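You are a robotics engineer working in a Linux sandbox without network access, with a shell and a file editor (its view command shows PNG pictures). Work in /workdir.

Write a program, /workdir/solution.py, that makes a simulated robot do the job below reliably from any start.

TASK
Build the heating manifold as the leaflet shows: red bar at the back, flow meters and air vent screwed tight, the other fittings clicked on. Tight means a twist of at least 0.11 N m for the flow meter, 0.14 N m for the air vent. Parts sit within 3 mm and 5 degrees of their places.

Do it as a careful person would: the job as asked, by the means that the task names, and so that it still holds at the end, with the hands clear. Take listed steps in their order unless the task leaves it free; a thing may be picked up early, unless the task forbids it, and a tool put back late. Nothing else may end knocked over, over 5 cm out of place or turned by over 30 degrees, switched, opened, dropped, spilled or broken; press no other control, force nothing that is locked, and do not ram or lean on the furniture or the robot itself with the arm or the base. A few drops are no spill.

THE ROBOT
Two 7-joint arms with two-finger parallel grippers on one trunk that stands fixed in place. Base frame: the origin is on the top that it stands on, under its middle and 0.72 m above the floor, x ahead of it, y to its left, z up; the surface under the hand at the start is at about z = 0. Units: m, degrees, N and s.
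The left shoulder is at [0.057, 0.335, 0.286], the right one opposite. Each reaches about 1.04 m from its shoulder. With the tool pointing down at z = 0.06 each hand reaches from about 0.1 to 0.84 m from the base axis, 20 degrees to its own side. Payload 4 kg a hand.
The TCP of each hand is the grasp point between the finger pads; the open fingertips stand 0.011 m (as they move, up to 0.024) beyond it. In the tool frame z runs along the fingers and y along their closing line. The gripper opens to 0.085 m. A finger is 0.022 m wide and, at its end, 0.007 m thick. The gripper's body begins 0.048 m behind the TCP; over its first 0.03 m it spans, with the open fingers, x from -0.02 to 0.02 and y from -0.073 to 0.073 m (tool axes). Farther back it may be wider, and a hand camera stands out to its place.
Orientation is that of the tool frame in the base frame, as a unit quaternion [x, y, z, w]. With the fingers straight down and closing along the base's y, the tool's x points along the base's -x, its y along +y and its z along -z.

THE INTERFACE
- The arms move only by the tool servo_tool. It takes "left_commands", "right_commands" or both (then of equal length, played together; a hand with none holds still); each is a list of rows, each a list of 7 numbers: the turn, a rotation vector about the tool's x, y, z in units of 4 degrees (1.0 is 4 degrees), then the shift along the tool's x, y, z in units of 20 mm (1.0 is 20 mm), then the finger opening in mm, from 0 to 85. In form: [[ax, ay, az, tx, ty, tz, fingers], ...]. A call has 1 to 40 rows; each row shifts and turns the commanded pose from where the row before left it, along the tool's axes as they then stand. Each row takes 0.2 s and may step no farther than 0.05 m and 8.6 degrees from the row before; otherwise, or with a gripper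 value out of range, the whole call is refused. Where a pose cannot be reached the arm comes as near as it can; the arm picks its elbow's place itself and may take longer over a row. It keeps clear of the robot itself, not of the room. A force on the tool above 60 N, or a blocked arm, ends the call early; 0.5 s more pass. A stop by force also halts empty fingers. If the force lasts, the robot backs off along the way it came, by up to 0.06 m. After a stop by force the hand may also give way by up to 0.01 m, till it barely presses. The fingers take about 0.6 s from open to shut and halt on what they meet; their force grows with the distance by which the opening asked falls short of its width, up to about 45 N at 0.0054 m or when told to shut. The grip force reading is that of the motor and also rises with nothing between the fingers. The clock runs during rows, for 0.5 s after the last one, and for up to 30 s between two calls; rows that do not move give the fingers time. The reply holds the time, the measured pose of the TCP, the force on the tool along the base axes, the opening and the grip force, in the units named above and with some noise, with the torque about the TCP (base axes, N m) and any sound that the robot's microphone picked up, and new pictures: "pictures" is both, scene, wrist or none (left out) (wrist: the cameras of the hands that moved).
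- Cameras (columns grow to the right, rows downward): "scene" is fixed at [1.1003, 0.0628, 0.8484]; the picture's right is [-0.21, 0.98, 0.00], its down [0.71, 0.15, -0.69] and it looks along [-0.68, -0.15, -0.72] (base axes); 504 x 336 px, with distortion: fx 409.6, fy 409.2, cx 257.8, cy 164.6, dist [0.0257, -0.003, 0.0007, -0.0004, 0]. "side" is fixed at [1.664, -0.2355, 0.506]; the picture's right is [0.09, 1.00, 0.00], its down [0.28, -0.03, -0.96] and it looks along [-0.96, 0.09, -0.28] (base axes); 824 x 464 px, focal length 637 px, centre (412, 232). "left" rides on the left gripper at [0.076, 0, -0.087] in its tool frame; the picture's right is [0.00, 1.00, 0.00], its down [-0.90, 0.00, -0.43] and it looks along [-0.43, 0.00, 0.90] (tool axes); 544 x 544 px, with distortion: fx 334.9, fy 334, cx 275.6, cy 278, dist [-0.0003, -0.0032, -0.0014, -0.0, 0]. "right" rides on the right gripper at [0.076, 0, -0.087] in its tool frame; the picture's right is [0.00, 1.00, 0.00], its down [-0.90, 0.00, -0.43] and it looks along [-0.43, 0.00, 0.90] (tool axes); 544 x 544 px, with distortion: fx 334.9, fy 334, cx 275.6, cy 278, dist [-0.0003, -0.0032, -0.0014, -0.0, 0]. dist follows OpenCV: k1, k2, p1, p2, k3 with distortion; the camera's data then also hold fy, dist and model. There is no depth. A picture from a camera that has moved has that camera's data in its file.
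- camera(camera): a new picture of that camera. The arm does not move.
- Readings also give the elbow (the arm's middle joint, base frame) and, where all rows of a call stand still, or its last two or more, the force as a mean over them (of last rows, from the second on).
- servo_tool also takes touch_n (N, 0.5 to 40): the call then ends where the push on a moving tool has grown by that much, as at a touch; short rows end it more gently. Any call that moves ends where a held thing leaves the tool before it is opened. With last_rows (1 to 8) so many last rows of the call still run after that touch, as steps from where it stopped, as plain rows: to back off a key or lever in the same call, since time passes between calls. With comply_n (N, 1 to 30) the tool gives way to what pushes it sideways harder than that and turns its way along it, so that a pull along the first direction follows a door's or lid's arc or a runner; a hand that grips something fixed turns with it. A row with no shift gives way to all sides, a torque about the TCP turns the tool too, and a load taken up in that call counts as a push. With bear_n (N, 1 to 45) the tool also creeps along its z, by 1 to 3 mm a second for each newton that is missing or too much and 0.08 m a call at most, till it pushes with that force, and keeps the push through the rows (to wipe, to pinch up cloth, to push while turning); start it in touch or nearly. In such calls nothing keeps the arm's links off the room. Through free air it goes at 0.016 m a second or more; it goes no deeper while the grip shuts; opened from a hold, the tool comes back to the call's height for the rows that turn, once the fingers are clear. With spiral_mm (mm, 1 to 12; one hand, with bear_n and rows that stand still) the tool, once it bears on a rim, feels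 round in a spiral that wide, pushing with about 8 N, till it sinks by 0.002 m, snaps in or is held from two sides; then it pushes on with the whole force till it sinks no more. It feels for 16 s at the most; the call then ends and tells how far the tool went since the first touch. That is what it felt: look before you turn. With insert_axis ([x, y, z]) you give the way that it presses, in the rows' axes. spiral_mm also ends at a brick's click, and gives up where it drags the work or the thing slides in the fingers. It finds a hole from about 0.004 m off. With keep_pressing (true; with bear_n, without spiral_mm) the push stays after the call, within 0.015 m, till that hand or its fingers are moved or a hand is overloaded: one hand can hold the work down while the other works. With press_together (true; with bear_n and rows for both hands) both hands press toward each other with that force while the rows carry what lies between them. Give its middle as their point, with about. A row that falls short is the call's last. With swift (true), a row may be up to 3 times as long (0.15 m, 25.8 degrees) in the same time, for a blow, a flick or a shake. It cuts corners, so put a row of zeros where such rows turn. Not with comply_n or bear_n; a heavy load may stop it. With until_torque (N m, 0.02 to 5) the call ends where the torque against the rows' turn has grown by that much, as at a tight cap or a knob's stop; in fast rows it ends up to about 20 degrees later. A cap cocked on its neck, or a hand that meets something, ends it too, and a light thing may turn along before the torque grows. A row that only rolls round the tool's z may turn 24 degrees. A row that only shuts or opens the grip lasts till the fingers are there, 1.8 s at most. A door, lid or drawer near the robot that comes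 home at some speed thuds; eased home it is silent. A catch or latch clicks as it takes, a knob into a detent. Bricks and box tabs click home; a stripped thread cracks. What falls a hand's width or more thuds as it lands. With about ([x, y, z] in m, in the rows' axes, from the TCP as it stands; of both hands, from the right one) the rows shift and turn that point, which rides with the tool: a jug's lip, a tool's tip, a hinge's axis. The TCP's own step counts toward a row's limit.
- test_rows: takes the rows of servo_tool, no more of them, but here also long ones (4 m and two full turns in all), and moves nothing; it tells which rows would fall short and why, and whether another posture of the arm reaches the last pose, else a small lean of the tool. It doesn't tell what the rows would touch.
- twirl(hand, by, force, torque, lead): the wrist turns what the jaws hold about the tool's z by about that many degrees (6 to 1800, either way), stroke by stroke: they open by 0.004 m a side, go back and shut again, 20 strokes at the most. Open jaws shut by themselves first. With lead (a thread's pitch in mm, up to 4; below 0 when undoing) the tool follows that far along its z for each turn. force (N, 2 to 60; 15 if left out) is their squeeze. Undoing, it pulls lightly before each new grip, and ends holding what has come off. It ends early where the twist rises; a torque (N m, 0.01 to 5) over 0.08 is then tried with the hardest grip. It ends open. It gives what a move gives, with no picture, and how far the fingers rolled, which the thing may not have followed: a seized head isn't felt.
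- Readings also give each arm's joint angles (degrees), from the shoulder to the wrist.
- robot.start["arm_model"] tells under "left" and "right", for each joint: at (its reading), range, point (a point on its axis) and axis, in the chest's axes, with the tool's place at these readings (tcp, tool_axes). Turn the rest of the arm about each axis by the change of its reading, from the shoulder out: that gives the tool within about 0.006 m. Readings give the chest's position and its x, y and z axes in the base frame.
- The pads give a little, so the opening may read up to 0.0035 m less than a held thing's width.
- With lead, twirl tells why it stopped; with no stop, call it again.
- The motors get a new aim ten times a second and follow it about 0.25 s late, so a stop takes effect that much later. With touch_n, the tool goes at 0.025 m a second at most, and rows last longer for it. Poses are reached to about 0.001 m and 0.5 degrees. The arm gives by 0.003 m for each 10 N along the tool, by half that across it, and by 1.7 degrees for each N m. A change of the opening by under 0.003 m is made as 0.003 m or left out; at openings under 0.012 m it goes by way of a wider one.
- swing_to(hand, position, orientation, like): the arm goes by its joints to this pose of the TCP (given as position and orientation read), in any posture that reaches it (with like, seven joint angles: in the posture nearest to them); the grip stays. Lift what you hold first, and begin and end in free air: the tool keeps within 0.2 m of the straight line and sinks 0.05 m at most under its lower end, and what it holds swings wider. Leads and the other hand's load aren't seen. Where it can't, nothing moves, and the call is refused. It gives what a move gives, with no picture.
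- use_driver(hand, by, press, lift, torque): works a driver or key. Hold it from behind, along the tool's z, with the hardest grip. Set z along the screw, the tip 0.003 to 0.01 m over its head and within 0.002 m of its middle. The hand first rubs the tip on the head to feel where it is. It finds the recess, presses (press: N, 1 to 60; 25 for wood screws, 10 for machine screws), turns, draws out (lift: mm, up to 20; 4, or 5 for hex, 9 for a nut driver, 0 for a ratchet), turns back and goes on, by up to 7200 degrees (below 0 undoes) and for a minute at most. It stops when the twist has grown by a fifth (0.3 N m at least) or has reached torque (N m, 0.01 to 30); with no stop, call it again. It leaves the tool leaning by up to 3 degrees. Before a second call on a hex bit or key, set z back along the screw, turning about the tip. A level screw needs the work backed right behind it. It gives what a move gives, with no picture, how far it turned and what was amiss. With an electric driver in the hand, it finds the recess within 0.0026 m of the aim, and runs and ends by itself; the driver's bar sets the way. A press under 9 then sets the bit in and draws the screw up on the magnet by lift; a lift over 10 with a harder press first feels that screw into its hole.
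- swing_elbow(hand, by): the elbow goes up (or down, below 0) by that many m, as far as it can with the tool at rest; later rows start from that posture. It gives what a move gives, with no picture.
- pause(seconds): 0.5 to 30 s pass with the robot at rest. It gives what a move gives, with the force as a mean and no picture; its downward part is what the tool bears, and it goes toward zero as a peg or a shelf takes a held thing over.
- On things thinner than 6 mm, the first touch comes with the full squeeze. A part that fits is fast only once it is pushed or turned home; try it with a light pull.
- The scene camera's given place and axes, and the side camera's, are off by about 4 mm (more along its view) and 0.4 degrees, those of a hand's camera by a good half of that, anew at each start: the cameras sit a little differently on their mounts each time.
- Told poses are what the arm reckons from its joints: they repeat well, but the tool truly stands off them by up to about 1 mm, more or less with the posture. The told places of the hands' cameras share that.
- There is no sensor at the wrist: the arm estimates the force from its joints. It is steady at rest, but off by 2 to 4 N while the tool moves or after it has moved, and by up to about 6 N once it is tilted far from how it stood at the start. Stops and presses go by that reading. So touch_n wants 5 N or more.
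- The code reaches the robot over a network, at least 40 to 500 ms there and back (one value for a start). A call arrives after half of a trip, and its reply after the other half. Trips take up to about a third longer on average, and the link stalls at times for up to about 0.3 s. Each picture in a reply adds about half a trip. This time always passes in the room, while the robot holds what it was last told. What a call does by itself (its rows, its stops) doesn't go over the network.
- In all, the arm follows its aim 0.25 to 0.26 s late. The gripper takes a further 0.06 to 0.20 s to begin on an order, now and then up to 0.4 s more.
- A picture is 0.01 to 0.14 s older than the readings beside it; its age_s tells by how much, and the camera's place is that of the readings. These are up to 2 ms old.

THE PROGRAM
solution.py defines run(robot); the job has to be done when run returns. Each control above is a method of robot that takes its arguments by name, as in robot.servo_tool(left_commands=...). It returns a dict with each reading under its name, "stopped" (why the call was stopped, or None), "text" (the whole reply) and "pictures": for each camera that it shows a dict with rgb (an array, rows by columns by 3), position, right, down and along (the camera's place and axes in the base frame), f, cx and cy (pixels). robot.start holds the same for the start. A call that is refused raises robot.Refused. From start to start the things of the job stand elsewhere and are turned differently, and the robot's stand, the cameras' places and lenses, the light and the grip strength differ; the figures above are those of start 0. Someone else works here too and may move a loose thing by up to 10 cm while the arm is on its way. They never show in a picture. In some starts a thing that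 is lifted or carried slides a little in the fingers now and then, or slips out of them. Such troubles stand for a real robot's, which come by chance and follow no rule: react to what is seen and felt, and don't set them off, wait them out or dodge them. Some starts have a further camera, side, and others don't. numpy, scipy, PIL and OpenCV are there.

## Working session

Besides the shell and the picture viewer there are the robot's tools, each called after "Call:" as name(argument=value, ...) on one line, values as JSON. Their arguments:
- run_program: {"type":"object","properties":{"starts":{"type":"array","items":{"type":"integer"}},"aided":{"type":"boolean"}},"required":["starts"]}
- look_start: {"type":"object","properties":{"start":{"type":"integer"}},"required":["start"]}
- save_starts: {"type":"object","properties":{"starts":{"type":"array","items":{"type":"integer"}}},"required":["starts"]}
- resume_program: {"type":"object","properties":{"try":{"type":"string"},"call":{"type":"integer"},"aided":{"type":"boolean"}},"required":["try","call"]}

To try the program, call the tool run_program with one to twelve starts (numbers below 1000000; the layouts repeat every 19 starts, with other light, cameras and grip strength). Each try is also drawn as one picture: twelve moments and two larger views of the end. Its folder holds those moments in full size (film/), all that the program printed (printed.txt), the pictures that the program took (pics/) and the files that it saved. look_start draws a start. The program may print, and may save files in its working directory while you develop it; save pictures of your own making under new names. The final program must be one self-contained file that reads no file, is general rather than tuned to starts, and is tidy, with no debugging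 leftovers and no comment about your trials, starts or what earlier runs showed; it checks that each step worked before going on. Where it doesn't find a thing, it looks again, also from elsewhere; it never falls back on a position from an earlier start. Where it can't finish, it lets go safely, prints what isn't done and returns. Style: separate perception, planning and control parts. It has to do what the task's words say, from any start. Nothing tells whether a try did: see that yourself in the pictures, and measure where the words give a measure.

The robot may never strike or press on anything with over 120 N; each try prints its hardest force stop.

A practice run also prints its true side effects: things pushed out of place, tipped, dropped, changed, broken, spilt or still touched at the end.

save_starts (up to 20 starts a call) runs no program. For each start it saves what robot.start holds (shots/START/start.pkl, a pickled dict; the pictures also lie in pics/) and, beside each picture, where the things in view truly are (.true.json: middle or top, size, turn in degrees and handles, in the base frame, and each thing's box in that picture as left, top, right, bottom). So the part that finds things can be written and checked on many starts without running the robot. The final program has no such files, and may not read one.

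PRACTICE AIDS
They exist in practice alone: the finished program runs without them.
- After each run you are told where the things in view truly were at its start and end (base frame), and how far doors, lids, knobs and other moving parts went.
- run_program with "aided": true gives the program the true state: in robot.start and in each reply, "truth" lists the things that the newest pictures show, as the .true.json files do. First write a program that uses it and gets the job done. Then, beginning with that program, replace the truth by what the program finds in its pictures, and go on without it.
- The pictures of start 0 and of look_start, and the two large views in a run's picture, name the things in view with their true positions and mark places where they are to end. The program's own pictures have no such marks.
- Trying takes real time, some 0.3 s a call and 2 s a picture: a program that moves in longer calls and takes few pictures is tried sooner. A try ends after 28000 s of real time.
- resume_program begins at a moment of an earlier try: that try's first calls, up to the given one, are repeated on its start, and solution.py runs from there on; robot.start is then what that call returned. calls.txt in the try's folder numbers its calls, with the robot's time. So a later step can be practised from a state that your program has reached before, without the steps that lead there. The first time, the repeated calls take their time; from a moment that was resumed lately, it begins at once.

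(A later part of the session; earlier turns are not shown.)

```bash
cd /workdir && cat src/30_planning.py src/40_control.py
```

```text
# ======================================================================================
# Planning: which arm takes which part, with what grasp, and along which way
# ======================================================================================

DOWN = turn(y=180)          # the tool pointing straight down, closing along y
HIGH = 385.0                # a height of the TCP that clears the leaflet
ROLL_LIMIT = 160.0          # how far the last joint may be planned to turn
LEAN_LIMIT = 65.0           # how far the tool may be planned to lean
FINGER_ROOM = 16.0          # how much wider than a part the fingers open
TIGHT_ROOM = 7.0            # the same where other things stand close by


class Mishap(Exception):
    """A step did not work as planned."""


@dataclass(eq=False)
class Part:
    kind: Kind
    pose: np.ndarray
    seat: Seat = None       # set once it is fitted

    @property
    def body(self):
        return self.kind.shape, self.pose

    @property
    def stands(self):
        return tilt(self.pose) < 10

    @property
    def shows_its_turn(self):
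        return bool(self.kind.period) or not self.stands


class Bench:
    """What is known of the parts: where they are, and which are fitted."""

    def __init__(self, plate_pose):
        self.plate = Part(PLATE, plate_pose)
        self.parts = [self.plate]
        self.frame = shift(*plate_pose[:2, 3]) @ turn(z=bearing(plate_pose[:, 0]))
        self.board = Area(self.frame, BOARD_X, BOARD_Y)
        self.holders = []             # the bodies of the racks and cradles
        self.lost_at = plate_pose     # where the last part to go missing was last seen

    def bodies(self, without=()):
        return [part.body for part in self.parts if part not in without]

    def terrain(self, without, floor, margin):
        return Terrain(self.frame, self.bodies(without) + self.holders, floor, margin)

    def host(self, seat):
        return next(part for part in self.parts if part.kind is seat.host)

    def target(self, seat):
        return self.host(seat).pose @ shift(*seat.place)

    def loose(self, *kinds):
        return [part for part in self.parts if part.kind in kinds and not part.seat]

    def open_seats(self):
        return [seat for seat in SEATS if all(part.seat is not seat for part in self.parts)]

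    def missing(self):
        """The kinds of which more parts are needed than are known."""
        needed = [seat.kind for seat in self.open_seats()]
        return [kind for kind in KINDS if needed.count(kind) > len(self.loose(kind))]

    def neighbours(self, parts):
        """The other loose parts close to these, the nearest first."""
        def gap(other):
            return min((distance(other.pose, part.pose) for part in parts), default=np.inf)
        return sorted((other for other in self.loose(*KINDS) if 0 < gap(other) < 120), key=gap)

    def manifold(self):
        return [part for part in self.parts if part.seat or part is self.plate]

    def with_fittings(self, host):
        return [host] + [part for part in self.parts
                         if part.seat and part.seat.host is host.kind and part.kind.fastening != "rest"]

    def could_rest(self, shape, pose):
        """Whether a part at this pose would be neither in the board, nor inside other parts, nor in the air."""
        points = np.r_[shape.corners, shape.edges[:, 0]]
        return (Terrain(self.frame, [], floor=0, margin=0).room(pose, points) > -5
                and Terrain(self.frame, self.bodies(), floor=0, margin=0).room(pose, [shape.corners.mean(0)]) > 0
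                and self.terrain([], floor=0, margin=4).room(pose, points) < 12)

    def note(self, kind, fits):
        """Takes the first of these finds that make sense for the missing parts of a kind."""
        for fit in fits:
            if (kind in self.missing() and is_new(kind.shape, fit.pose, self.bodies())
                    and self.could_rest(kind.shape, fit.pose)):
                self.parts.append(Part(kind, fit.pose))

    def note_holders(self):
        """Takes the racks and cradles to be where their parts now stand."""
        self.holders = [(CRADLE, bar.pose) for bar in self.loose(FLOW_BAR, RETURN_BAR)]
        for parts in filter(None, (self.loose(METER, VENT), self.loose(THERMOMETER))):
            holes = apply(inverse(self.frame), [part.pose[:3, 3] for part in parts])
            xs, ys, _ = zip(holes.min(0) - RACK_RIM, holes.max(0) + RACK_RIM)
            self.holders.append((Shape(box("grey", xs, ys, (BOARD_TOP, RACK_TOP))), self.frame))

    def forget(self, part):
        self.parts.remove(part)
        self.lost_at = part.pose

    def check_loose(self, views):
        """Forgets the loose parts that these views ought to show and do not."""
        for part in self.loose(*KINDS):
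            near = best_placed(views, *part.body)
            in_view = sum(len(outline(*part.body, view, self.bodies([part]))[0]) for view in near) > 100
            if in_view and not self.look_again([part], near, reach=4, may_turn=part.shows_its_turn):
                self.forget(part)

    def look_again(self, parts, views, reach, may_turn=False):
        """Locates parts that move as one; tells whether they were seen."""
        into = inverse(parts[0].pose)
        shape = Shape(*[solid.moved(into @ part.pose) for part in parts for solid in part.kind.shape.solids])
        pose = locate(shape, parts[0].pose, views, self.bodies(without=parts), reach, may_turn)
        for part in parts if pose is not None else ():
            part.pose = pose @ into @ part.pose
        return pose is not None

    def look_at_host(self, host, views):
        """Locates the manifold as a whole and then, as a bar has some play on the plate, the host itself."""
        if not (self.look_again(self.manifold(), views, reach=5, may_turn=len(views) > 1)
                or self.look_again(self.manifold(), views, reach=20, may_turn=True)):
            raise Mishap("the manifold is not where it was")
        self.look_again(self.with_fittings(host), views, reach=1)


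class Reach:
    """What one arm can reach, from the lengths of its links."""

    def __init__(self, start, side):
        model = start["arm_model"][side]
        points = np.array([*model["point"], model["tcp"]]) @ np.array(start["chest axes"]) + start["chest position"]
        self.shoulder, elbow, wrist, tcp = 1000 * points[[1, 3, 5, 7]]
        self.longest = np.linalg.norm(elbow - self.shoulder) + np.linalg.norm(wrist - elbow)
        self.hand_length = np.linalg.norm(tcp - wrist)
        self.roll_sign = np.sign(np.dot(model["axis"][6], model["tool_axes"][2]))

    def to_wrist(self, tool):
        return tool[:3, 3] - self.hand_length * tool[:3, 2] - self.shoulder

    def margin(self, tool):
        """How far the wrist stays from being stretched out, folded in, or up against the other shoulder."""
        wrist = self.to_wrist(tool)
        from_other = np.hypot(wrist[0], wrist[1] + 2 * self.shoulder[1])
        return min(self.longest - np.linalg.norm(wrist), np.linalg.norm(wrist[:2]) - 270, 2 * (from_other - 165))

    def strain(self, tool):
        return max(0.0, 70 - self.margin(tool)) ** 2 / 100

    def nearest(self, tool):
        """This pose, moved level toward or away from the shoulder till it is in easy reach."""
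        outward = unit(self.to_wrist(tool) * (1, 1, 0))
        moves = (shift(*outward * step) @ tool for step in sorted(range(-500, 500, 10), key=abs))
        return next((pose for pose in moves if self.margin(pose) > 25), tool)

    def twist(self, tool):
        """An angle that the last joint follows while the tool points more or less down."""
        return bearing(self.to_wrist(tool)) - bearing(tool[:, 1])


class Terrain:
    """A map of heights over the board. The room beyond the board counts as taken up to the
    leaflet's top, and everything is widened by a margin."""
    CELL, CORNER, SIZE = 2.0, np.array([-700.0, -460.0]), (330, 660)

    def __init__(self, frame, bodies, floor, margin):
        self.into = inverse(frame)
        self.heights = np.full(self.SIZE, HIGH - 60, np.float32)
        free = np.array([(BOARD_X[0] - 170, BOARD_Y[0] - 170), (BOARD_X[1] + 170, BOARD_Y[1] + 75)])
        cv2.rectangle(self.heights, *self.cells(free).tolist(), floor, -1)
        solids = [apply(self.into @ pose, solid.corners) for shape, pose in bodies for solid in shape.solids]
        for corners in sorted([BOARD.corners, *solids], key=lambda corners: corners[:, 2].max()):
            cv2.fillConvexPoly(self.heights, cv2.convexHull(self.cells(corners)), max(floor, corners[:, 2].max()))
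        width = 2 * int(margin / self.CELL) + 1
        self.heights = cv2.dilate(self.heights, cv2.getStructuringElement(cv2.MORPH_ELLIPSE, (width, width)))

    def cells(self, points):
        return np.round((points[:, :2] - self.CORNER) / self.CELL).astype(np.int32)

    def room(self, tool, points):
        """How far these points of the tool frame stay above everything."""
        points = apply(self.into @ tool, points)
        column, row = np.clip(self.cells(points), 0, np.array(self.SIZE[::-1]) - 1).T
        return (points[:, 2] - self.heights[row, column]).min()

    def admits(self, tool, opening):
        """Whether the hand fits there, with more to spare for its body than for its fingers."""
        points = hand_points(opening)
        return self.room(tool, points) > 1 and self.room(tool, points[points[:, 2] < -60]) > 12


def hand_points(opening):
    return hand_shape(round(opening)).edges[::2, 0]


def straight_way(start, goal, spin):
    """Poses along the line from start to goal, turning by the spin about the vertical."""
    lean = rotation_between(start, turn(z=-spin) @ goal)
    count = int(max(np.linalg.norm((goal - start)[:2, 3]) / 20, abs(spin) / 7, np.linalg.norm(lean) / 4)) + 1
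    poses = []
    for share in np.linspace(0, 1, count + 1):
        pose = turn(z=share * spin) @ start @ turn(*share * lean)
        pose[:3, 3] = (start + share * (goal - start))[:3, 3]
        poses.append(pose)
    return poses


def route(start, goal, spin, points, terrain):
    """Poses that lead up from the start and over to a place above the goal, with the given
    points of the hand and its load clear of the terrain."""
    poses = straight_way(start, goal, spin)
    needed = np.array([pose[2, 3] + max(0.0, 12 - terrain.room(pose, points)) for pose in poses])
    heights = np.minimum(np.maximum.accumulate(needed), np.maximum.accumulate(needed[::-1])[::-1])
    heights = maximum_filter1d(heights, 3)
    rise = [at_height(start, z) for z in np.arange(heights[0], start[2, 3] + 3, -15)[::-1]]
    return rise + [at_height(pose, z) for pose, z in zip(poses, heights)]


def grasp_of(grip, yaw=0, lean=0, deepest=np.inf):
    """The pose of the tool in the frame of a part, with the fingertips at most so far beyond the grip's middle."""
    slant = np.radians(min(abs(lean), 60))
    depth = min(deepest, (grip.middle[2] - grip.lowest - 10 * np.sin(slant)) / np.cos(slant))
    at_middle = shift(*grip.middle) @ turn(z=grip.yaw + yaw) @ DOWN @ turn(y=lean)
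    return at_middle @ shift(z=depth - fingertip_reach(grip.width))


def grasps(part, final):
    """The ways to hold a part, to fit it or only to move it: the grip, the opening to come with,
    the tool in the part's frame, and what it costs to come so narrowly and hold it so shallowly."""
    grips = [part.kind.grip] if final else part.kind.spare_grips
    yaws = range(0, 360, 180 if part.shows_its_turn else 45)
    leans = (0, 12, -12, 20, -20, 28, -28, 36, -36) if part.stands else range(-180, 180, 5)
    depths = {np.inf: 0} if final else {11: 0, 8: 15, 5: 30, 2: 45, -1: 70}
    for grip, yaw, lean, depth in product(grips, yaws, leans, depths):
        for room, cost in ((FINGER_ROOM, 0), (TIGHT_ROOM, 40)):
            yield grip, grip.width + room, grasp_of(grip, yaw, lean, depth), cost + depths[depth]


def resting_poses(kind, spots, tips):
    """Ways to set a part down on these spots, tipped by one of these angles."""
    for spot, yaw, tip in product(spots, range(0, 360, 30), tips):
        pose = turn(z=yaw) @ turn(*tip * kind.hinge)
        yield shift(*spot) @ shift(z=-apply(pose, kind.shape.corners)[:, 2].min()) @ pose


@dataclass
class Plan:
    arm: "Arm"
    part: Part
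    grip: Grip
    opening: float          # of the fingers as they come down over the part
    grasp: np.ndarray       # the tool in the part's frame, as last seen
    host: Part
    place: np.ndarray       # the part in its host's frame, as it is to end
    final: bool             # whether it is to be fitted there, and not only left there
    cost: float
    tries: int = 0          # how often the part has been brought to its place in this grasp

    def __post_init__(self):
        self.origin, self.planned_grasp = self.part.pose, self.grasp

    @property
    def target(self):
        return self.host.pose @ self.place

    @property
    def aim(self):
        """The pose of the tool with the part in its place."""
        return self.target @ self.grasp

    @property
    def held_pose(self):
        return self.arm.pose @ inverse(self.grasp)

    @property
    def height(self):
        """How far the part is above its place: reckoned at the pads, as it may have swung between them."""
        return (apply(self.held_pose, self.grip.middle) - apply(self.target, self.grip.middle))[2]


def rank_parts(parts, targets, arms):
    """The parts in the order in which they suit the first target, with the others still to fill."""
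    def strain(part, target):
        return min(sum(arm.reach.strain(shift(*pose[:3, 3]) @ shift(z=90) @ DOWN) for pose in (part.pose, target))
                   for arm in arms) + distance(part.pose, target) / 200
    if len(parts) < 2:
        return parts
    costs = np.array([[strain(part, target) for part in parts] for target in targets[:len(parts)]])
    best = linear_sum_assignment(costs)[1][0]
    return [parts[i] for i in sorted(range(len(parts)), key=lambda i: (i != best, costs[0, i]))]


def effort(arm, tool):
    """How awkward this pose is for the arm; infinite where it cannot get there."""
    lean = 180 - tilt(tool)
    if lean > LEAN_LIMIT:
        return np.inf
    above, roll = shift(z=70) @ tool, abs(arm.roll_at(tool))
    if roll > ROLL_LIMIT or arm.reach.margin(above) < 8:
        return np.inf
    return arm.reach.strain(above) + 2 * lean + max(0.0, lean - 40) ** 2 / 8 + roll / 20


def plans(bench, arms, part, host, places, final):
    """The ways to bring a part to one of these places on its host, the easiest first."""
    under_part = apply(part.pose, part.kind.shape.corners)[:, 2].min()
    at_start, at_end = (bench.terrain([part], floor, margin=2) for floor in (under_part, 0))
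    options = []
    for (grip, opening, grasp, cost), arm in product(grasps(part, final), arms):
        start = effort(arm, part.pose @ grasp) + cost + 12 * arm.parked
        for place in places if start < np.inf and at_start.admits(part.pose @ grasp, opening) else ():
            askew = 40 * abs((place @ grasp)[0, 1]) + 30 * (place[0, 0] < 0.99)
            total = start + askew + effort(arm, host.pose @ place @ grasp)
            if total < np.inf:
                options.append(Plan(arm, part, grip, opening, grasp, host, place, final, total))
    options.sort(key=lambda plan: plan.cost)
    return (plan for plan in options if at_end.admits(plan.aim, plan.grip.width + FINGER_ROOM))


# ======================================================================================
# Control: moving one arm, and what it feels, hears and sees
# ======================================================================================

class Arm:
    STIFFNESS = 3.3         # N for each mm that the aim lies beyond the tool
    MAX_ROWS = 40

    def __init__(self, robot, side):
        self.robot, self.side = robot, side
        self.reach = Reach(robot.start, side)
        self.lever = None       # where the TCP lies in the frame of the hand's camera
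        self.mount = None       # the correction of that camera's place, once it is measured
        self.parked = False
        self.snapped = False    # whether a snap was heard since this was last reset
        self._read(robot.start)
        self.opening = min(self.gap, 85.0)

    def _read(self, reply):
        self.reply = reply
        self.pose = pose_of(1000 * np.array(reply[f"{self.side}_position"]),
                            Rotation.from_quat(reply[f"{self.side}_orientation"]).as_matrix())
        self.gap = 1000 * reply[f"{self.side}_finger_gap"]
        self.load = reply[f"{self.side}_contact_force"][2]
        self.roll = self.reach.roll_sign * reply[f"{self.side}_joint angles"][6]
        self.snapped |= any("heard" in line and "snap" in line for line in reply["text"].splitlines())

    def _call(self, control, **arguments):
        """Gives the reason why the call ended early, if it did."""
        try:
            self._read(control(**arguments))
        except self.robot.Refused as refusal:
            raise Mishap(f"the {self.side} arm refused: {refusal}") from refusal
        return self.reply["stopped"]

    def _servo(self, rows, **options):
        return self._call(self.robot.servo_tool, **{f"{self.side}_commands": rows}, **options)

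    def _rows(self, poses, step, angle=8.0):
        rows, last = [], self.pose
        for pose in poses:
            rotation = rotation_between(last, pose)
            count = int(max(distance(last, pose) / step, np.linalg.norm(rotation) / angle)) + 1
            for k in range(count):
                axes = (last @ turn(*rotation * k / count))[:3, :3]
                rows.append([*rotation / count / 4, *(pose - last)[:3, 3] @ axes / count / 20, self.opening])
            last = pose
        return np.array(rows).tolist()

    def _still(self, count):
        return [[0.0] * 6 + [float(self.opening)]] * count

    def holds(self, width):
        return self.opening == 0 and abs(self.gap - width) < 3.5

    def roll_at(self, tool):
        """About where the last joint would stand with the tool there."""
        return wrap(self.roll + self.reach.twist(tool) - self.reach.twist(self.pose))

    def spin(self, start, goal):
        """The turn about the vertical from start to goal that keeps the last joint within its range."""
        swing = wrap(bearing(self.reach.to_wrist(goal)) - bearing(self.reach.to_wrist(start)))
        return swing - (self.roll_at(goal) - self.roll_at(start))

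    def can_visit(self, stops):
        """Asks the robot whether the joints allow a tour of these poses."""
        poses = [self.pose]
        for stop in stops:
            poses += straight_way(poses[-1], stop, self.spin(poses[-1], stop))[4::4] + [stop]
        try:
            reply = self.robot.test_rows(**{f"{self.side}_commands": self._rows(poses[1:], step=200, angle=45)})
        except self.robot.Refused:
            return False
        return "every row is in reach" in reply["text"]

    def follow(self, poses, step=35.0, exactly=True):
        """Moves through these poses in free air."""
        for path in (poses, poses[-1:]):
            rows = self._rows(path, step) + self._still(2)
            for first in range(0, len(rows), self.MAX_ROWS):
                if self._servo(rows[first:first + self.MAX_ROWS]):
                    raise Mishap(f"the {self.side} arm was stopped: {self.reply['stopped']}")
            if not exactly or coincide(self.pose, poses[-1], 5.0, 2.0):
                return
        raise Mishap(f"the {self.side} arm fell short of its aim")

    def lower(self, goal, step=5.0, touch=7.0):
        """Lines up over the goal and goes straight down to it; tells whether it met something."""
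        above = at_height(goal, max(self.pose[2, 3] - 1.5, goal[2, 3]))
        length = distance(self.pose, above) + distance(above, goal)
        rows = self._rows([above, above, goal], max(step, length / 30))
        return bool(self._servo(rows + self._still(1), touch_n=touch))

    def lift(self, height):
        """Lifts what the fingers hold; tells whether it came free."""
        return not self._servo(self._rows([shift(z=height) @ self.pose], step=5), touch_n=15)

    def nudge(self, x=0.0, y=0.0, z=0.0, step=1.0):
        """Shifts the aim slowly, whatever the tool may be pressing on."""
        return self._servo(self._rows([shift(x, y, z) @ self.pose], step) + self._still(2))

    def press(self, force, lowest):
        """Pushes down harder and harder till something snaps in. Gives up at this force, or where
        the tool has sunk to the lowest height or slides off to one side."""
        start = self.pose
        for _ in range(12):
            astray = self.pose[2, 3] < lowest or np.linalg.norm((self.pose - start)[:2, 3]) > 4
            if self.snapped or astray or self.load > force - 1.5:
                break
            if self.nudge(z=-np.clip(force - self.load, 4, 11) / self.STIFFNESS):
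                break
        self.ease()

    def ease(self):
        """Takes nearly all of the push off."""
        for _ in range(3):
            if self.load > 7:
                self.nudge(z=self.load / self.STIFFNESS, step=4.0)

    def feel_in(self, force):
        """Feels round in a spiral for the hole under the held part, and pushes it in."""
        self._servo(self._still(2), bear_n=force, spiral_mm=4, insert_axis=(-self.pose[2, :3]).tolist())
        self.ease()

    def set_fingers(self, opening):
        if opening != self.opening:
            self.opening = float(opening)
            self._servo(self._still(1))

    def twirl(self, by, torque):
        """Screws what is between the fingers in or out; gives how far they rolled and whether it is tight."""
        self._call(self.robot.twirl, hand=self.side, by=by, force=45, torque=torque, lead=THREAD_PITCH * np.sign(by))
        self.opening = min(self.gap, 85.0)
        return self.reply.get("fingers rolled", 0.0), "torque asked for" in self.reply["text"]

    def face_forward(self):
        """Where the first joint stands turned away from the hand, changes to the posture in which it faces it."""
        angles, facing = self.reply[f"{self.side}_joint angles"], -bearing(self.reach.to_wrist(self.pose))
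        if abs(angles[0] - facing) > 100:
            self._call(self.robot.swing_to, hand=self.side, position=self.reply[f"{self.side}_position"],
                       orientation=self.reply[f"{self.side}_orientation"], like=[facing, 15, 0, 76, 0, 90, angles[6]])

    def raise_elbow(self):
        self._call(self.robot.swing_elbow, hand=self.side, by=0.3)

    def look(self):
        """A view from the hand's camera, whose place is reckoned from the TCP so that the two agree."""
        self._servo(self._still(1), pictures="wrist")
        picture = self.reply["pictures"][self.side]
        told = camera_pose(picture)
        if self.lever is None:
            self.lever = apply(inverse(told), self.pose[:3, 3])
        told[:3, 3] = self.pose[:3, 3] - told[:3, :3] @ self.lever
        mount = np.eye(4) if self.mount is None else self.mount
        return View(picture, told, mount, [(hand_shape(round(self.gap)), self.pose)])
```

```bash
cd /workdir && cat src/50_job.py
```

```text
# ======================================================================================
# The job
# ======================================================================================

class Job:
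    ATTEMPTS = 8            # at one step
    MOVES = 6               # of parts that have fallen or are in the way, in one attempt

    def __init__(self, robot):
        self.robot = robot
        self.arms = [Arm(robot, side) for side in ("left", "right")]
        self.bench = None
        self.plan = None        # for the part that is being worked on
        self.held = False       # whether that part is in the fingers
        self.views = []         # of the board, from the latest times that it was looked over
        self.bad_picks = []     # pairs of arm and pose of the tool that did not get hold of a part

    # ---- getting about -------------------------------------------------------------

    def fly(self, arm, goal):
        """Goes to a pose by way of the free air above everything."""
        start, end = (at_height(pose, max(HIGH, pose[2, 3])) for pose in (arm.pose, goal))
        arm.parked = False
        arm.follow([start])
        arm.face_forward()
        arm.follow([*straight_way(start, end, arm.spin(start, end)), goal])

    def travel(self, arm, goal, exactly=True):
        """Goes to a place above the goal, no higher than the things on the way call for."""
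        points, load = hand_points(arm.gap if self.held else arm.opening), []
        if self.held:
            load = [self.plan.part]
            points = np.r_[points, apply(inverse(self.plan.grasp), self.plan.part.kind.shape.corners)]
        terrain = self.bench.terrain(load, floor=BOARD_TOP + METER.shape.height + 2, margin=16)
        arm.follow(route(arm.pose, goal, arm.spin(arm.pose, goal), points, terrain), exactly=exactly)

    @staticmethod
    def pointing_down(arm, position, roll):
        """The pose at this position with the tool down and the last joint at this angle."""
        pose = shift(*position) @ DOWN
        return shift(*position) @ turn(z=arm.roll_at(pose) - roll) @ DOWN

    def over_board(self, arm, x, y, z):
        """The pose nearest to this place of the board, closing across the bars."""
        poses = [arm.reach.nearest(self.bench.frame @ shift(x, y, z) @ turn(z=yaw) @ DOWN) for yaw in (0, 180)]
        return min(poses, key=lambda pose: abs(arm.roll_at(pose)))

    def doorway(self, arm):
        """Where an arm comes down over the board and goes up from it."""
        def awkwardness(x):
            return abs(np.linalg.norm((apply(self.bench.frame, (x, -90, 0)) - arm.reach.shoulder)[:2]) - 470)
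        return self.over_board(arm, min(range(-350, 300, 25), key=awkwardness), -90, 260)

    def park(self, arm):
        if arm.parked:
            return
        if self.bench:
            self.travel(arm, self.doorway(arm))
        shoulder = arm.reach.shoulder
        position = shoulder[0] + 320, shoulder[1] + 270 * np.sign(shoulder[1]), HIGH
        self.fly(arm, self.pointing_down(arm, position, np.clip(arm.roll, -90, 90)))
        arm.parked = True

    def use(self, arm):
        """Makes this the working arm, with the other out of the way."""
        for other in self.arms:
            if other is not arm:
                self.park(other)
        if arm.parked:
            self.fly(arm, self.doorway(arm))
        if arm.mount is None:
            self.calibrate(arm)

    # ---- looking -------------------------------------------------------------------

    def overviews(self):
        """Views of the whole table: from the fixed cameras, then from the hands."""
        for camera in ("scene", "side"):
            if camera in self.robot.start["pictures"]:
                picture = self.robot.camera(camera=camera)["pictures"][camera]
                yield View(picture, camera_pose(picture))
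        for arm in self.arms:
            for x, y in product((550, 330), (300, 100, -100)):
                pose = self.pointing_down(arm, (x, y * np.sign(arm.reach.shoulder[1]), HIGH), 0)
                self.fly(arm, arm.reach.nearest(pose))
                yield arm.look()
            self.park(arm)

    def find_plate(self):
        for arm in self.arms:
            self.park(arm)
        for view in self.overviews():
            for fit in detect(PLATE, [view], Area(np.eye(4), (0, 1000), (-750, 750)), BOARD_TOP):
                self.bench = Bench(fit.pose)
                return
        raise Mishap("the plate is nowhere to be seen")

    def calibrate(self, arm):
        spot = min((apply(self.bench.frame, (x, -50, 240)) for x in range(-130, 120, 20)),
                   key=lambda spot: arm.reach.strain(shift(*spot) @ DOWN))
        views = []
        for drop, rolls in ((0, (-120, -40, 40, 120)), (100, (120, 40, -40, -120))):
            for roll in rolls:
                self.travel(arm, self.pointing_down(arm, spot - (0, 0, drop), roll))
                views.append(arm.look())
        arm.mount, self.bench.plate.pose = calibrate(PLATE.shape, self.bench.plate.pose, views)
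        if arm.mount is None:
            raise Mishap(f"the {arm.side} camera could not be checked against the plate")

    def views_from(self, places, height):
        """Views from above these places of the board, each by the arm that gets there best."""
        def taker(place):
            pose = self.bench.frame @ shift(*place, height) @ DOWN
            return min(self.arms, key=lambda arm: arm.reach.strain(pose) + 12 * arm.parked)
        views = []
        for arm, place in sorted(zip(map(taker, places), places), key=lambda pair: (pair[0].parked, pair[0].side)):
            self.use(arm)
            self.travel(arm, self.over_board(arm, *place, height), exactly=False)
            arm.set_fingers(85)
            views.append(arm.look())
        self.views = (self.views + views)[-16:]
        return views

    def views_along(self, plan):
        """Two views from above the seat, some way apart along the bars."""
        arm, views = plan.arm, []
        tool = at_height(plan.target @ plan.planned_grasp, 160)
        arm.set_fingers(85)
        for along in (-90, 70):
            self.travel(arm, arm.reach.nearest(shift(*along * plan.host.pose[:3, 0]) @ tool))
            views.append(arm.look())
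        return views

    def survey(self):
        bench, views = self.bench, self.views_from([(x, -75) for x in (-340, -130, 80, 290)], 260)
        for kind in bench.missing():
            bench.note(kind, detect(kind, views, bench.board, BOARD_TOP + kind.raised, bench.bodies()))
        bench.note_holders()

    def search(self):
        """Looks for the missing parts: round where one was last seen, then all over the board and beside it."""
        bench, views = self.bench, []
        x, y, _ = apply(inverse(bench.frame), bench.lost_at[:3, 3])
        near = [(np.clip(x, -400, 320) + along, np.clip(y, -190, 30)) for along in (-70, 0, 70)]
        everywhere = list(product(range(-400, 350, 120), (-170, 0)))
        area = Area(bench.frame, np.add(BOARD_X, (-120, 120)), np.add(BOARD_Y, (-60, 80)))
        for places, least in ((near, 0.58), (everywhere, SURE)):
            if not bench.missing():
                return
            views += self.views_from(places, 230)
            bench.check_loose(views)
            for kind in bench.missing():
                fits = detect_astray(kind, views, area, bench.bodies())
                bench.note(kind, [fit for fit in fits if fit.support >= least])

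    def look_at_part(self, plan, reach):
        if not self.bench.look_again([plan.part], [plan.arm.look()], reach, plan.part.shows_its_turn):
            raise Mishap(f"the {plan.part.kind.name} is not where it was")

    @staticmethod
    def check_grasp(plan, view):
        """Makes sure that the part is still in the hand and notes how it sits; gives how far it has slid."""
        arm, part, expected = plan.arm, plan.part, plan.held_pose
        if not arm.holds(plan.grip.width):
            raise Mishap(f"the {part.kind.name} is not in the fingers")
        part.pose = locate_held(part.kind.shape, expected, plan.grip, view, arm.pose)
        plan.grasp = inverse(part.pose) @ arm.pose
        return distance(expected, part.pose)

    # ---- choosing what to do -------------------------------------------------------

    def choose(self, part, host, places, final):
        """The easiest plan that brings the part to one of these places and has not failed before, or None."""
        untried = (plan for plan in plans(self.bench, self.arms, part, host, places, final) if not any(
            arm is plan.arm and coincide(tool, part.pose @ plan.grasp, 6, 10) for arm, tool in self.bad_picks))
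        return next((plan for plan in islice(untried, 100) if final or self.joints_allow(plan)), None)

    def joints_allow(self, plan):
        start, up = plan.part.pose @ plan.grasp, shift(z=110)
        if not plan.arm.can_visit([up @ start, start]):
            self.bad_picks.append((plan.arm, start))
            return False
        return plan.arm.can_visit([up @ start, start, up @ start, up @ plan.aim, plan.aim])

    def fitting_plans(self, seat):
        bench, kind = self.bench, seat.kind
        targets = [bench.target(other) for other in bench.open_seats() if other.kind is kind]
        places = [shift(*seat.place) @ turn(z=yaw) for yaw in range(0, 360, kind.period or 45)]
        for part in rank_parts([part for part in bench.loose(kind) if part.stands], targets, self.arms):
            yield self.choose(part, bench.host(seat), places, final=True)

    def moving_plans(self, parts, wanted):
        """A bar goes to its saddles. Any other part goes to a bare spot away from the wanted parts: upright,
        for which the hand takes it leaning one way and sets it down leaning the other, or else on its side."""
        bench, plate = self.bench, self.bench.plate
        for part in parts:
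            if part.kind.fastening == "rest":
                places = [shift(*seat.place) for seat in SEATS if seat.kind is part.kind]
                yield self.choose(part, plate, places, final=False)
                continue
            spots = [spot for spot in bare_spots(self.views, bench.board, bench.bodies())
                     if all(distance(shift(*spot), other.pose) > 120 for other in wanted)][:6]
            for tips in [(0,)] if part.stands else [(0,), (90, -90)]:
                places = [inverse(plate.pose) @ pose for pose in resting_poses(part.kind, spots, tips)]
                yield self.choose(part, plate, places, final=False)

    def next_plan(self, seat):
        """Stands up what has fallen, or else brings a part to the seat, or else makes room round such a part."""
        bench, wanted = self.bench, self.bench.loose(seat.kind)
        fallen = [part for part in bench.loose(*KINDS) if not part.stands]
        cramped = [part for part in wanted + bench.neighbours(wanted) if part.stands]
        choices = chain(self.moving_plans(fallen, []), self.fitting_plans(seat), self.moving_plans(cramped, wanted))
        for plan in filter(None, choices):
            return plan
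        self.bad_picks.clear()
        raise Mishap(f"the {seat.kind.name} {'cannot be reached' if wanted else 'is nowhere to be seen'}")

    # ---- handling a part -----------------------------------------------------------

    def pick(self, plan):
        arm, part, name = plan.arm, plan.part, plan.part.kind.name
        self.use(arm)
        self.plan = plan
        self.bad_picks.append((arm, part.pose @ plan.grasp))
        arm.set_fingers(plan.opening)
        self.travel(arm, part.pose @ plan.grasp)
        self.look_at_part(plan, reach=12)
        if arm.lower(part.pose @ plan.grasp):
            if distance(arm.pose, part.pose @ plan.grasp) > 6:
                raise Mishap(f"the fingers met something beside the {name}")
            arm.nudge(z=1.5 + max(arm.load, 0) / arm.STIFFNESS)
        else:
            self.look_at_part(plan, reach=4)
            error = (part.pose @ plan.grasp - arm.pose)[:3, 3]
            if np.linalg.norm(error) > 0.8:
                arm.nudge(*error)
        arm.set_fingers(0)
        if not arm.holds(plan.grip.width):
            raise Mishap(f"the fingers missed the {name}")
        plan.origin = part.pose = locate_gripped(part.kind, part.pose, arm.look())
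        plan.grasp = inverse(part.pose) @ arm.pose
        if not arm.lift(15) and arm.holds(plan.grip.width):
            arm.lower(plan.origin @ plan.grasp)
            raise Mishap(f"the {name} does not come free")
        self.bad_picks.pop()
        self.held = True
        if not arm.holds(plan.grip.width):
            raise Mishap(f"the {name} has slipped out of the fingers")

    def carry(self, plan, show_host=False):
        """Brings the held part to just above its place. To show the host, it first stops short of it."""
        arm = plan.arm
        plan.tries += 1
        self.travel(arm, shift(*-40 * show_host * unit(plan.aim[:3, 0] * (1, 1, 0))) @ plan.aim)
        view = arm.look()
        self.check_grasp(plan, view)
        if show_host:
            self.bench.look_at_host(plan.host, [view])
        self.travel(arm, plan.aim)
        for _ in range(4):
            if arm.lower(shift(z=plan.part.kind.entry + 6) @ plan.aim):
                raise Mishap(f"the {plan.part.kind.name} met something above its place")
            if self.check_grasp(plan, arm.look()) < 1:
                return

    @staticmethod
    def insert(plan, touch):
        """Lowers the held part till it bears; gives how far it then stands above its place."""
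        plan.arm.lower(shift(z=-4) @ plan.aim, step=2, touch=touch)
        return plan.height

    def let_go(self, plan):
        plan.arm.ease()
        if self.held:
            plan.part.pose, self.held = plan.held_pose, False
            plan.arm.set_fingers(plan.grip.width + 12)

    def put_down(self, plan):
        """Leaves the held part loose at its place, where it then has to be found anew."""
        self.carry(plan)
        self.insert(plan, touch=7)
        self.let_go(plan)
        self.back_off()

    def put_back(self, plan):
        """Leaves the held part where it came from or, if the arm cannot get there, where it is."""
        plan.host, plan.place = self.bench.plate, inverse(self.bench.plate.pose) @ plan.origin
        try:
            self.put_down(plan)
        except Mishap:
            plan.arm.lower(at_height(plan.arm.pose, fingertip_reach(0)))
            self.let_go(plan)
            self.back_off()

    def back_off(self):
        """Lifts the hand clear. A part that was being worked on and is not in the fingers has to be found anew."""
        plan = self.plan
        if self.held:
            plan.part.pose, self.held = plan.held_pose, plan.arm.holds(plan.grip.width)
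        if plan and not self.held:
            self.bench.forget(plan.part)
            self.plan = None
        for arm in self.arms:
            if arm.pose[2, 3] < 200:
                arm.ease()
                if not self.held and arm.opening == 0:
                    arm.set_fingers(arm.gap + TIGHT_ROOM)
                arm.follow([shift(z=40) @ arm.pose], step=10)
            if not arm.parked:
                arm.raise_elbow()

    # ---- fastening a part ----------------------------------------------------------

    def lay_in(self, plan):
        if self.insert(plan, touch=9) > 3.5:
            plan.arm.feel_in(15)
        if plan.height > 3.5:
            raise Mishap(f"the {plan.part.kind.name} did not go down into its saddles")

    def press_in_fingers(self, plan):
        plan.arm.press(46, lowest=plan.arm.pose[2, 3] - plan.height - 3)
        if not plan.arm.snapped:
            self.check_grasp(plan, plan.arm.look())

    def press_on_top(self, plan):
        """For a part that is in its socket but takes more force than the pads can pass on."""
        arm, kind = plan.arm, plan.part.kind
        top = apply(plan.target, (0, 0, kind.shape.height + plan.height))
        tool = pose_of(top, (plan.target @ plan.planned_grasp)[:3, :3]) @ shift(z=-fingertip_reach(0))
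        self.let_go(plan)
        arm.follow([at_height(arm.pose, tool[2, 3] + 10), shift(z=10) @ tool])
        arm.set_fingers(0)
        arm.lower(shift(z=-12) @ tool, step=2)
        arm.press(54, lowest=arm.pose[2, 3] - kind.entry)

    def click_on(self, plan):
        arm, kind = plan.arm, plan.part.kind
        in_socket = min(kind.travel + 3, kind.entry - 3)
        arm.snapped = False
        if self.insert(plan, touch=7) < kind.travel + 4:
            self.press_in_fingers(plan)
        if not arm.snapped and plan.height > in_socket:
            arm.feel_in(20)
            self.press_in_fingers(plan)
        if not arm.snapped and plan.height <= in_socket:
            self.press_on_top(plan)
        if not arm.snapped:
            raise Mishap(f"the {kind.name} did not click")

    def square_up(self, plan):
        """Where the tool leans on a part that stands in its socket, opens it and sets it along the part."""
        arm = plan.arm
        if tilt(arm.pose @ DOWN) > 2.5:
            yaw = bearing((inverse(plan.target) @ arm.pose)[:, 1]) - 90
            upright = shift(z=plan.height) @ plan.target @ grasp_of(plan.grip, yaw)
            self.let_go(plan)
            arm.follow([upright], step=5)

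    def screw_in(self, plan):
        arm, kind = plan.arm, plan.part.kind
        if self.insert(plan, touch=6) > kind.travel + 3:
            arm.feel_in(10)
        if plan.height > kind.travel + 3:
            raise Mishap(f"the {kind.name} did not enter its socket")
        self.square_up(plan)
        plan.part.pose, self.held = plan.target, False
        full, turned, tight = 360 * kind.travel / THREAD_PITCH, 0.0, False
        for _ in range(4):
            if not tight:
                rolled, tight = arm.twirl(1500, kind.torque)
                turned += abs(rolled)
        if not tight:
            raise Mishap(f"the {kind.name} did not come tight")
        if turned < 0.65 * full:
            arm.twirl(-turned - 90, 2 * kind.torque)
            raise Mishap(f"the {kind.name} jammed on its thread")

    def sits_in_place(self, plan, views):
        part, rests = plan.part, plan.part.kind.fastening == "rest"
        self.bench.look_at_host(plan.host, views)
        part.pose = plan.target
        if not (self.bench.look_again([part], views, reach=4, may_turn=rests)
                and coincide(part.pose, plan.target, 2.8, 2.0)):
            return False
        part.pose = part.pose if rests else plan.target
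        return True

    def inspect(self, plan):
        arm, part, fastening = plan.arm, plan.part, plan.part.kind.fastening
        part.pose = plan.target
        self.travel(arm, shift(z=30) @ plan.target @ plan.planned_grasp)
        arm.set_fingers(plan.grip.width + 12)
        if fastening == "screw":
            arm.raise_elbow()
        seen = fastening != "rest" and self.sits_in_place(plan, [arm.look()])
        if not (seen or self.sits_in_place(plan, self.views_along(plan))):
            raise Mishap(f"the {part.kind.name} does not sit in its place")

    # ---- the steps of the leaflet --------------------------------------------------

    def fetch(self, seat):
        """Picks up a part for the seat, after moving whatever has to be moved first."""
        for _ in range(self.MOVES):
            self.search()
            plan = self.next_plan(seat)
            if plan.part.kind.fastening == "rest":
                self.use(plan.arm)
                self.bench.look_at_host(plan.host, self.views_along(plan))
            self.pick(plan)
            if plan.final:
                return
            self.put_down(plan)
        raise Mishap(f"the {seat.kind.name} is still not ready to be fitted")

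    def fit(self, seat):
        fastening = seat.kind.fastening
        if self.held and (not self.plan.final or self.plan.tries >= 2):
            self.put_back(self.plan)
        if not self.held:
            self.fetch(seat)
        plan = self.plan
        self.carry(plan, show_host=fastening != "rest")
        {"rest": self.lay_in, "click": self.click_on, "screw": self.screw_in}[fastening](plan)
        self.let_go(plan)
        self.inspect(plan)
        plan.part.seat, self.plan = seat, None

    def persist(self, step, *arguments):
        """Takes a step, and again after backing off where it goes wrong."""
        for attempt in range(self.ATTEMPTS):
            try:
                if attempt:
                    self.back_off()
                return step(*arguments)
            except Mishap as mishap:
                print(f"Trouble: {mishap}.")
        raise Mishap(f"{self.ATTEMPTS} attempts at one step have failed")

    def build(self):
        self.persist(self.find_plate)
        self.persist(self.survey)
        for seat in SEATS:
            self.persist(self.fit, seat)

    def withdraw(self):
        """Leaves nothing in the fingers, and the hands clear."""
        if self.held:
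            self.put_back(self.plan)
        for arm in self.arms:
            self.park(arm)


def run(robot):
    job = Job(robot)
    try:
        job.build()
    except Mishap as mishap:
        print(f"Stopped: {mishap}.")
        for seat in job.bench.open_seats() if job.bench else SEATS:
            print(f"Not fitted: the {seat}.")
    try:
        job.persist(job.withdraw)
    except Mishap:
        print("The hands could not be taken clear.")
```

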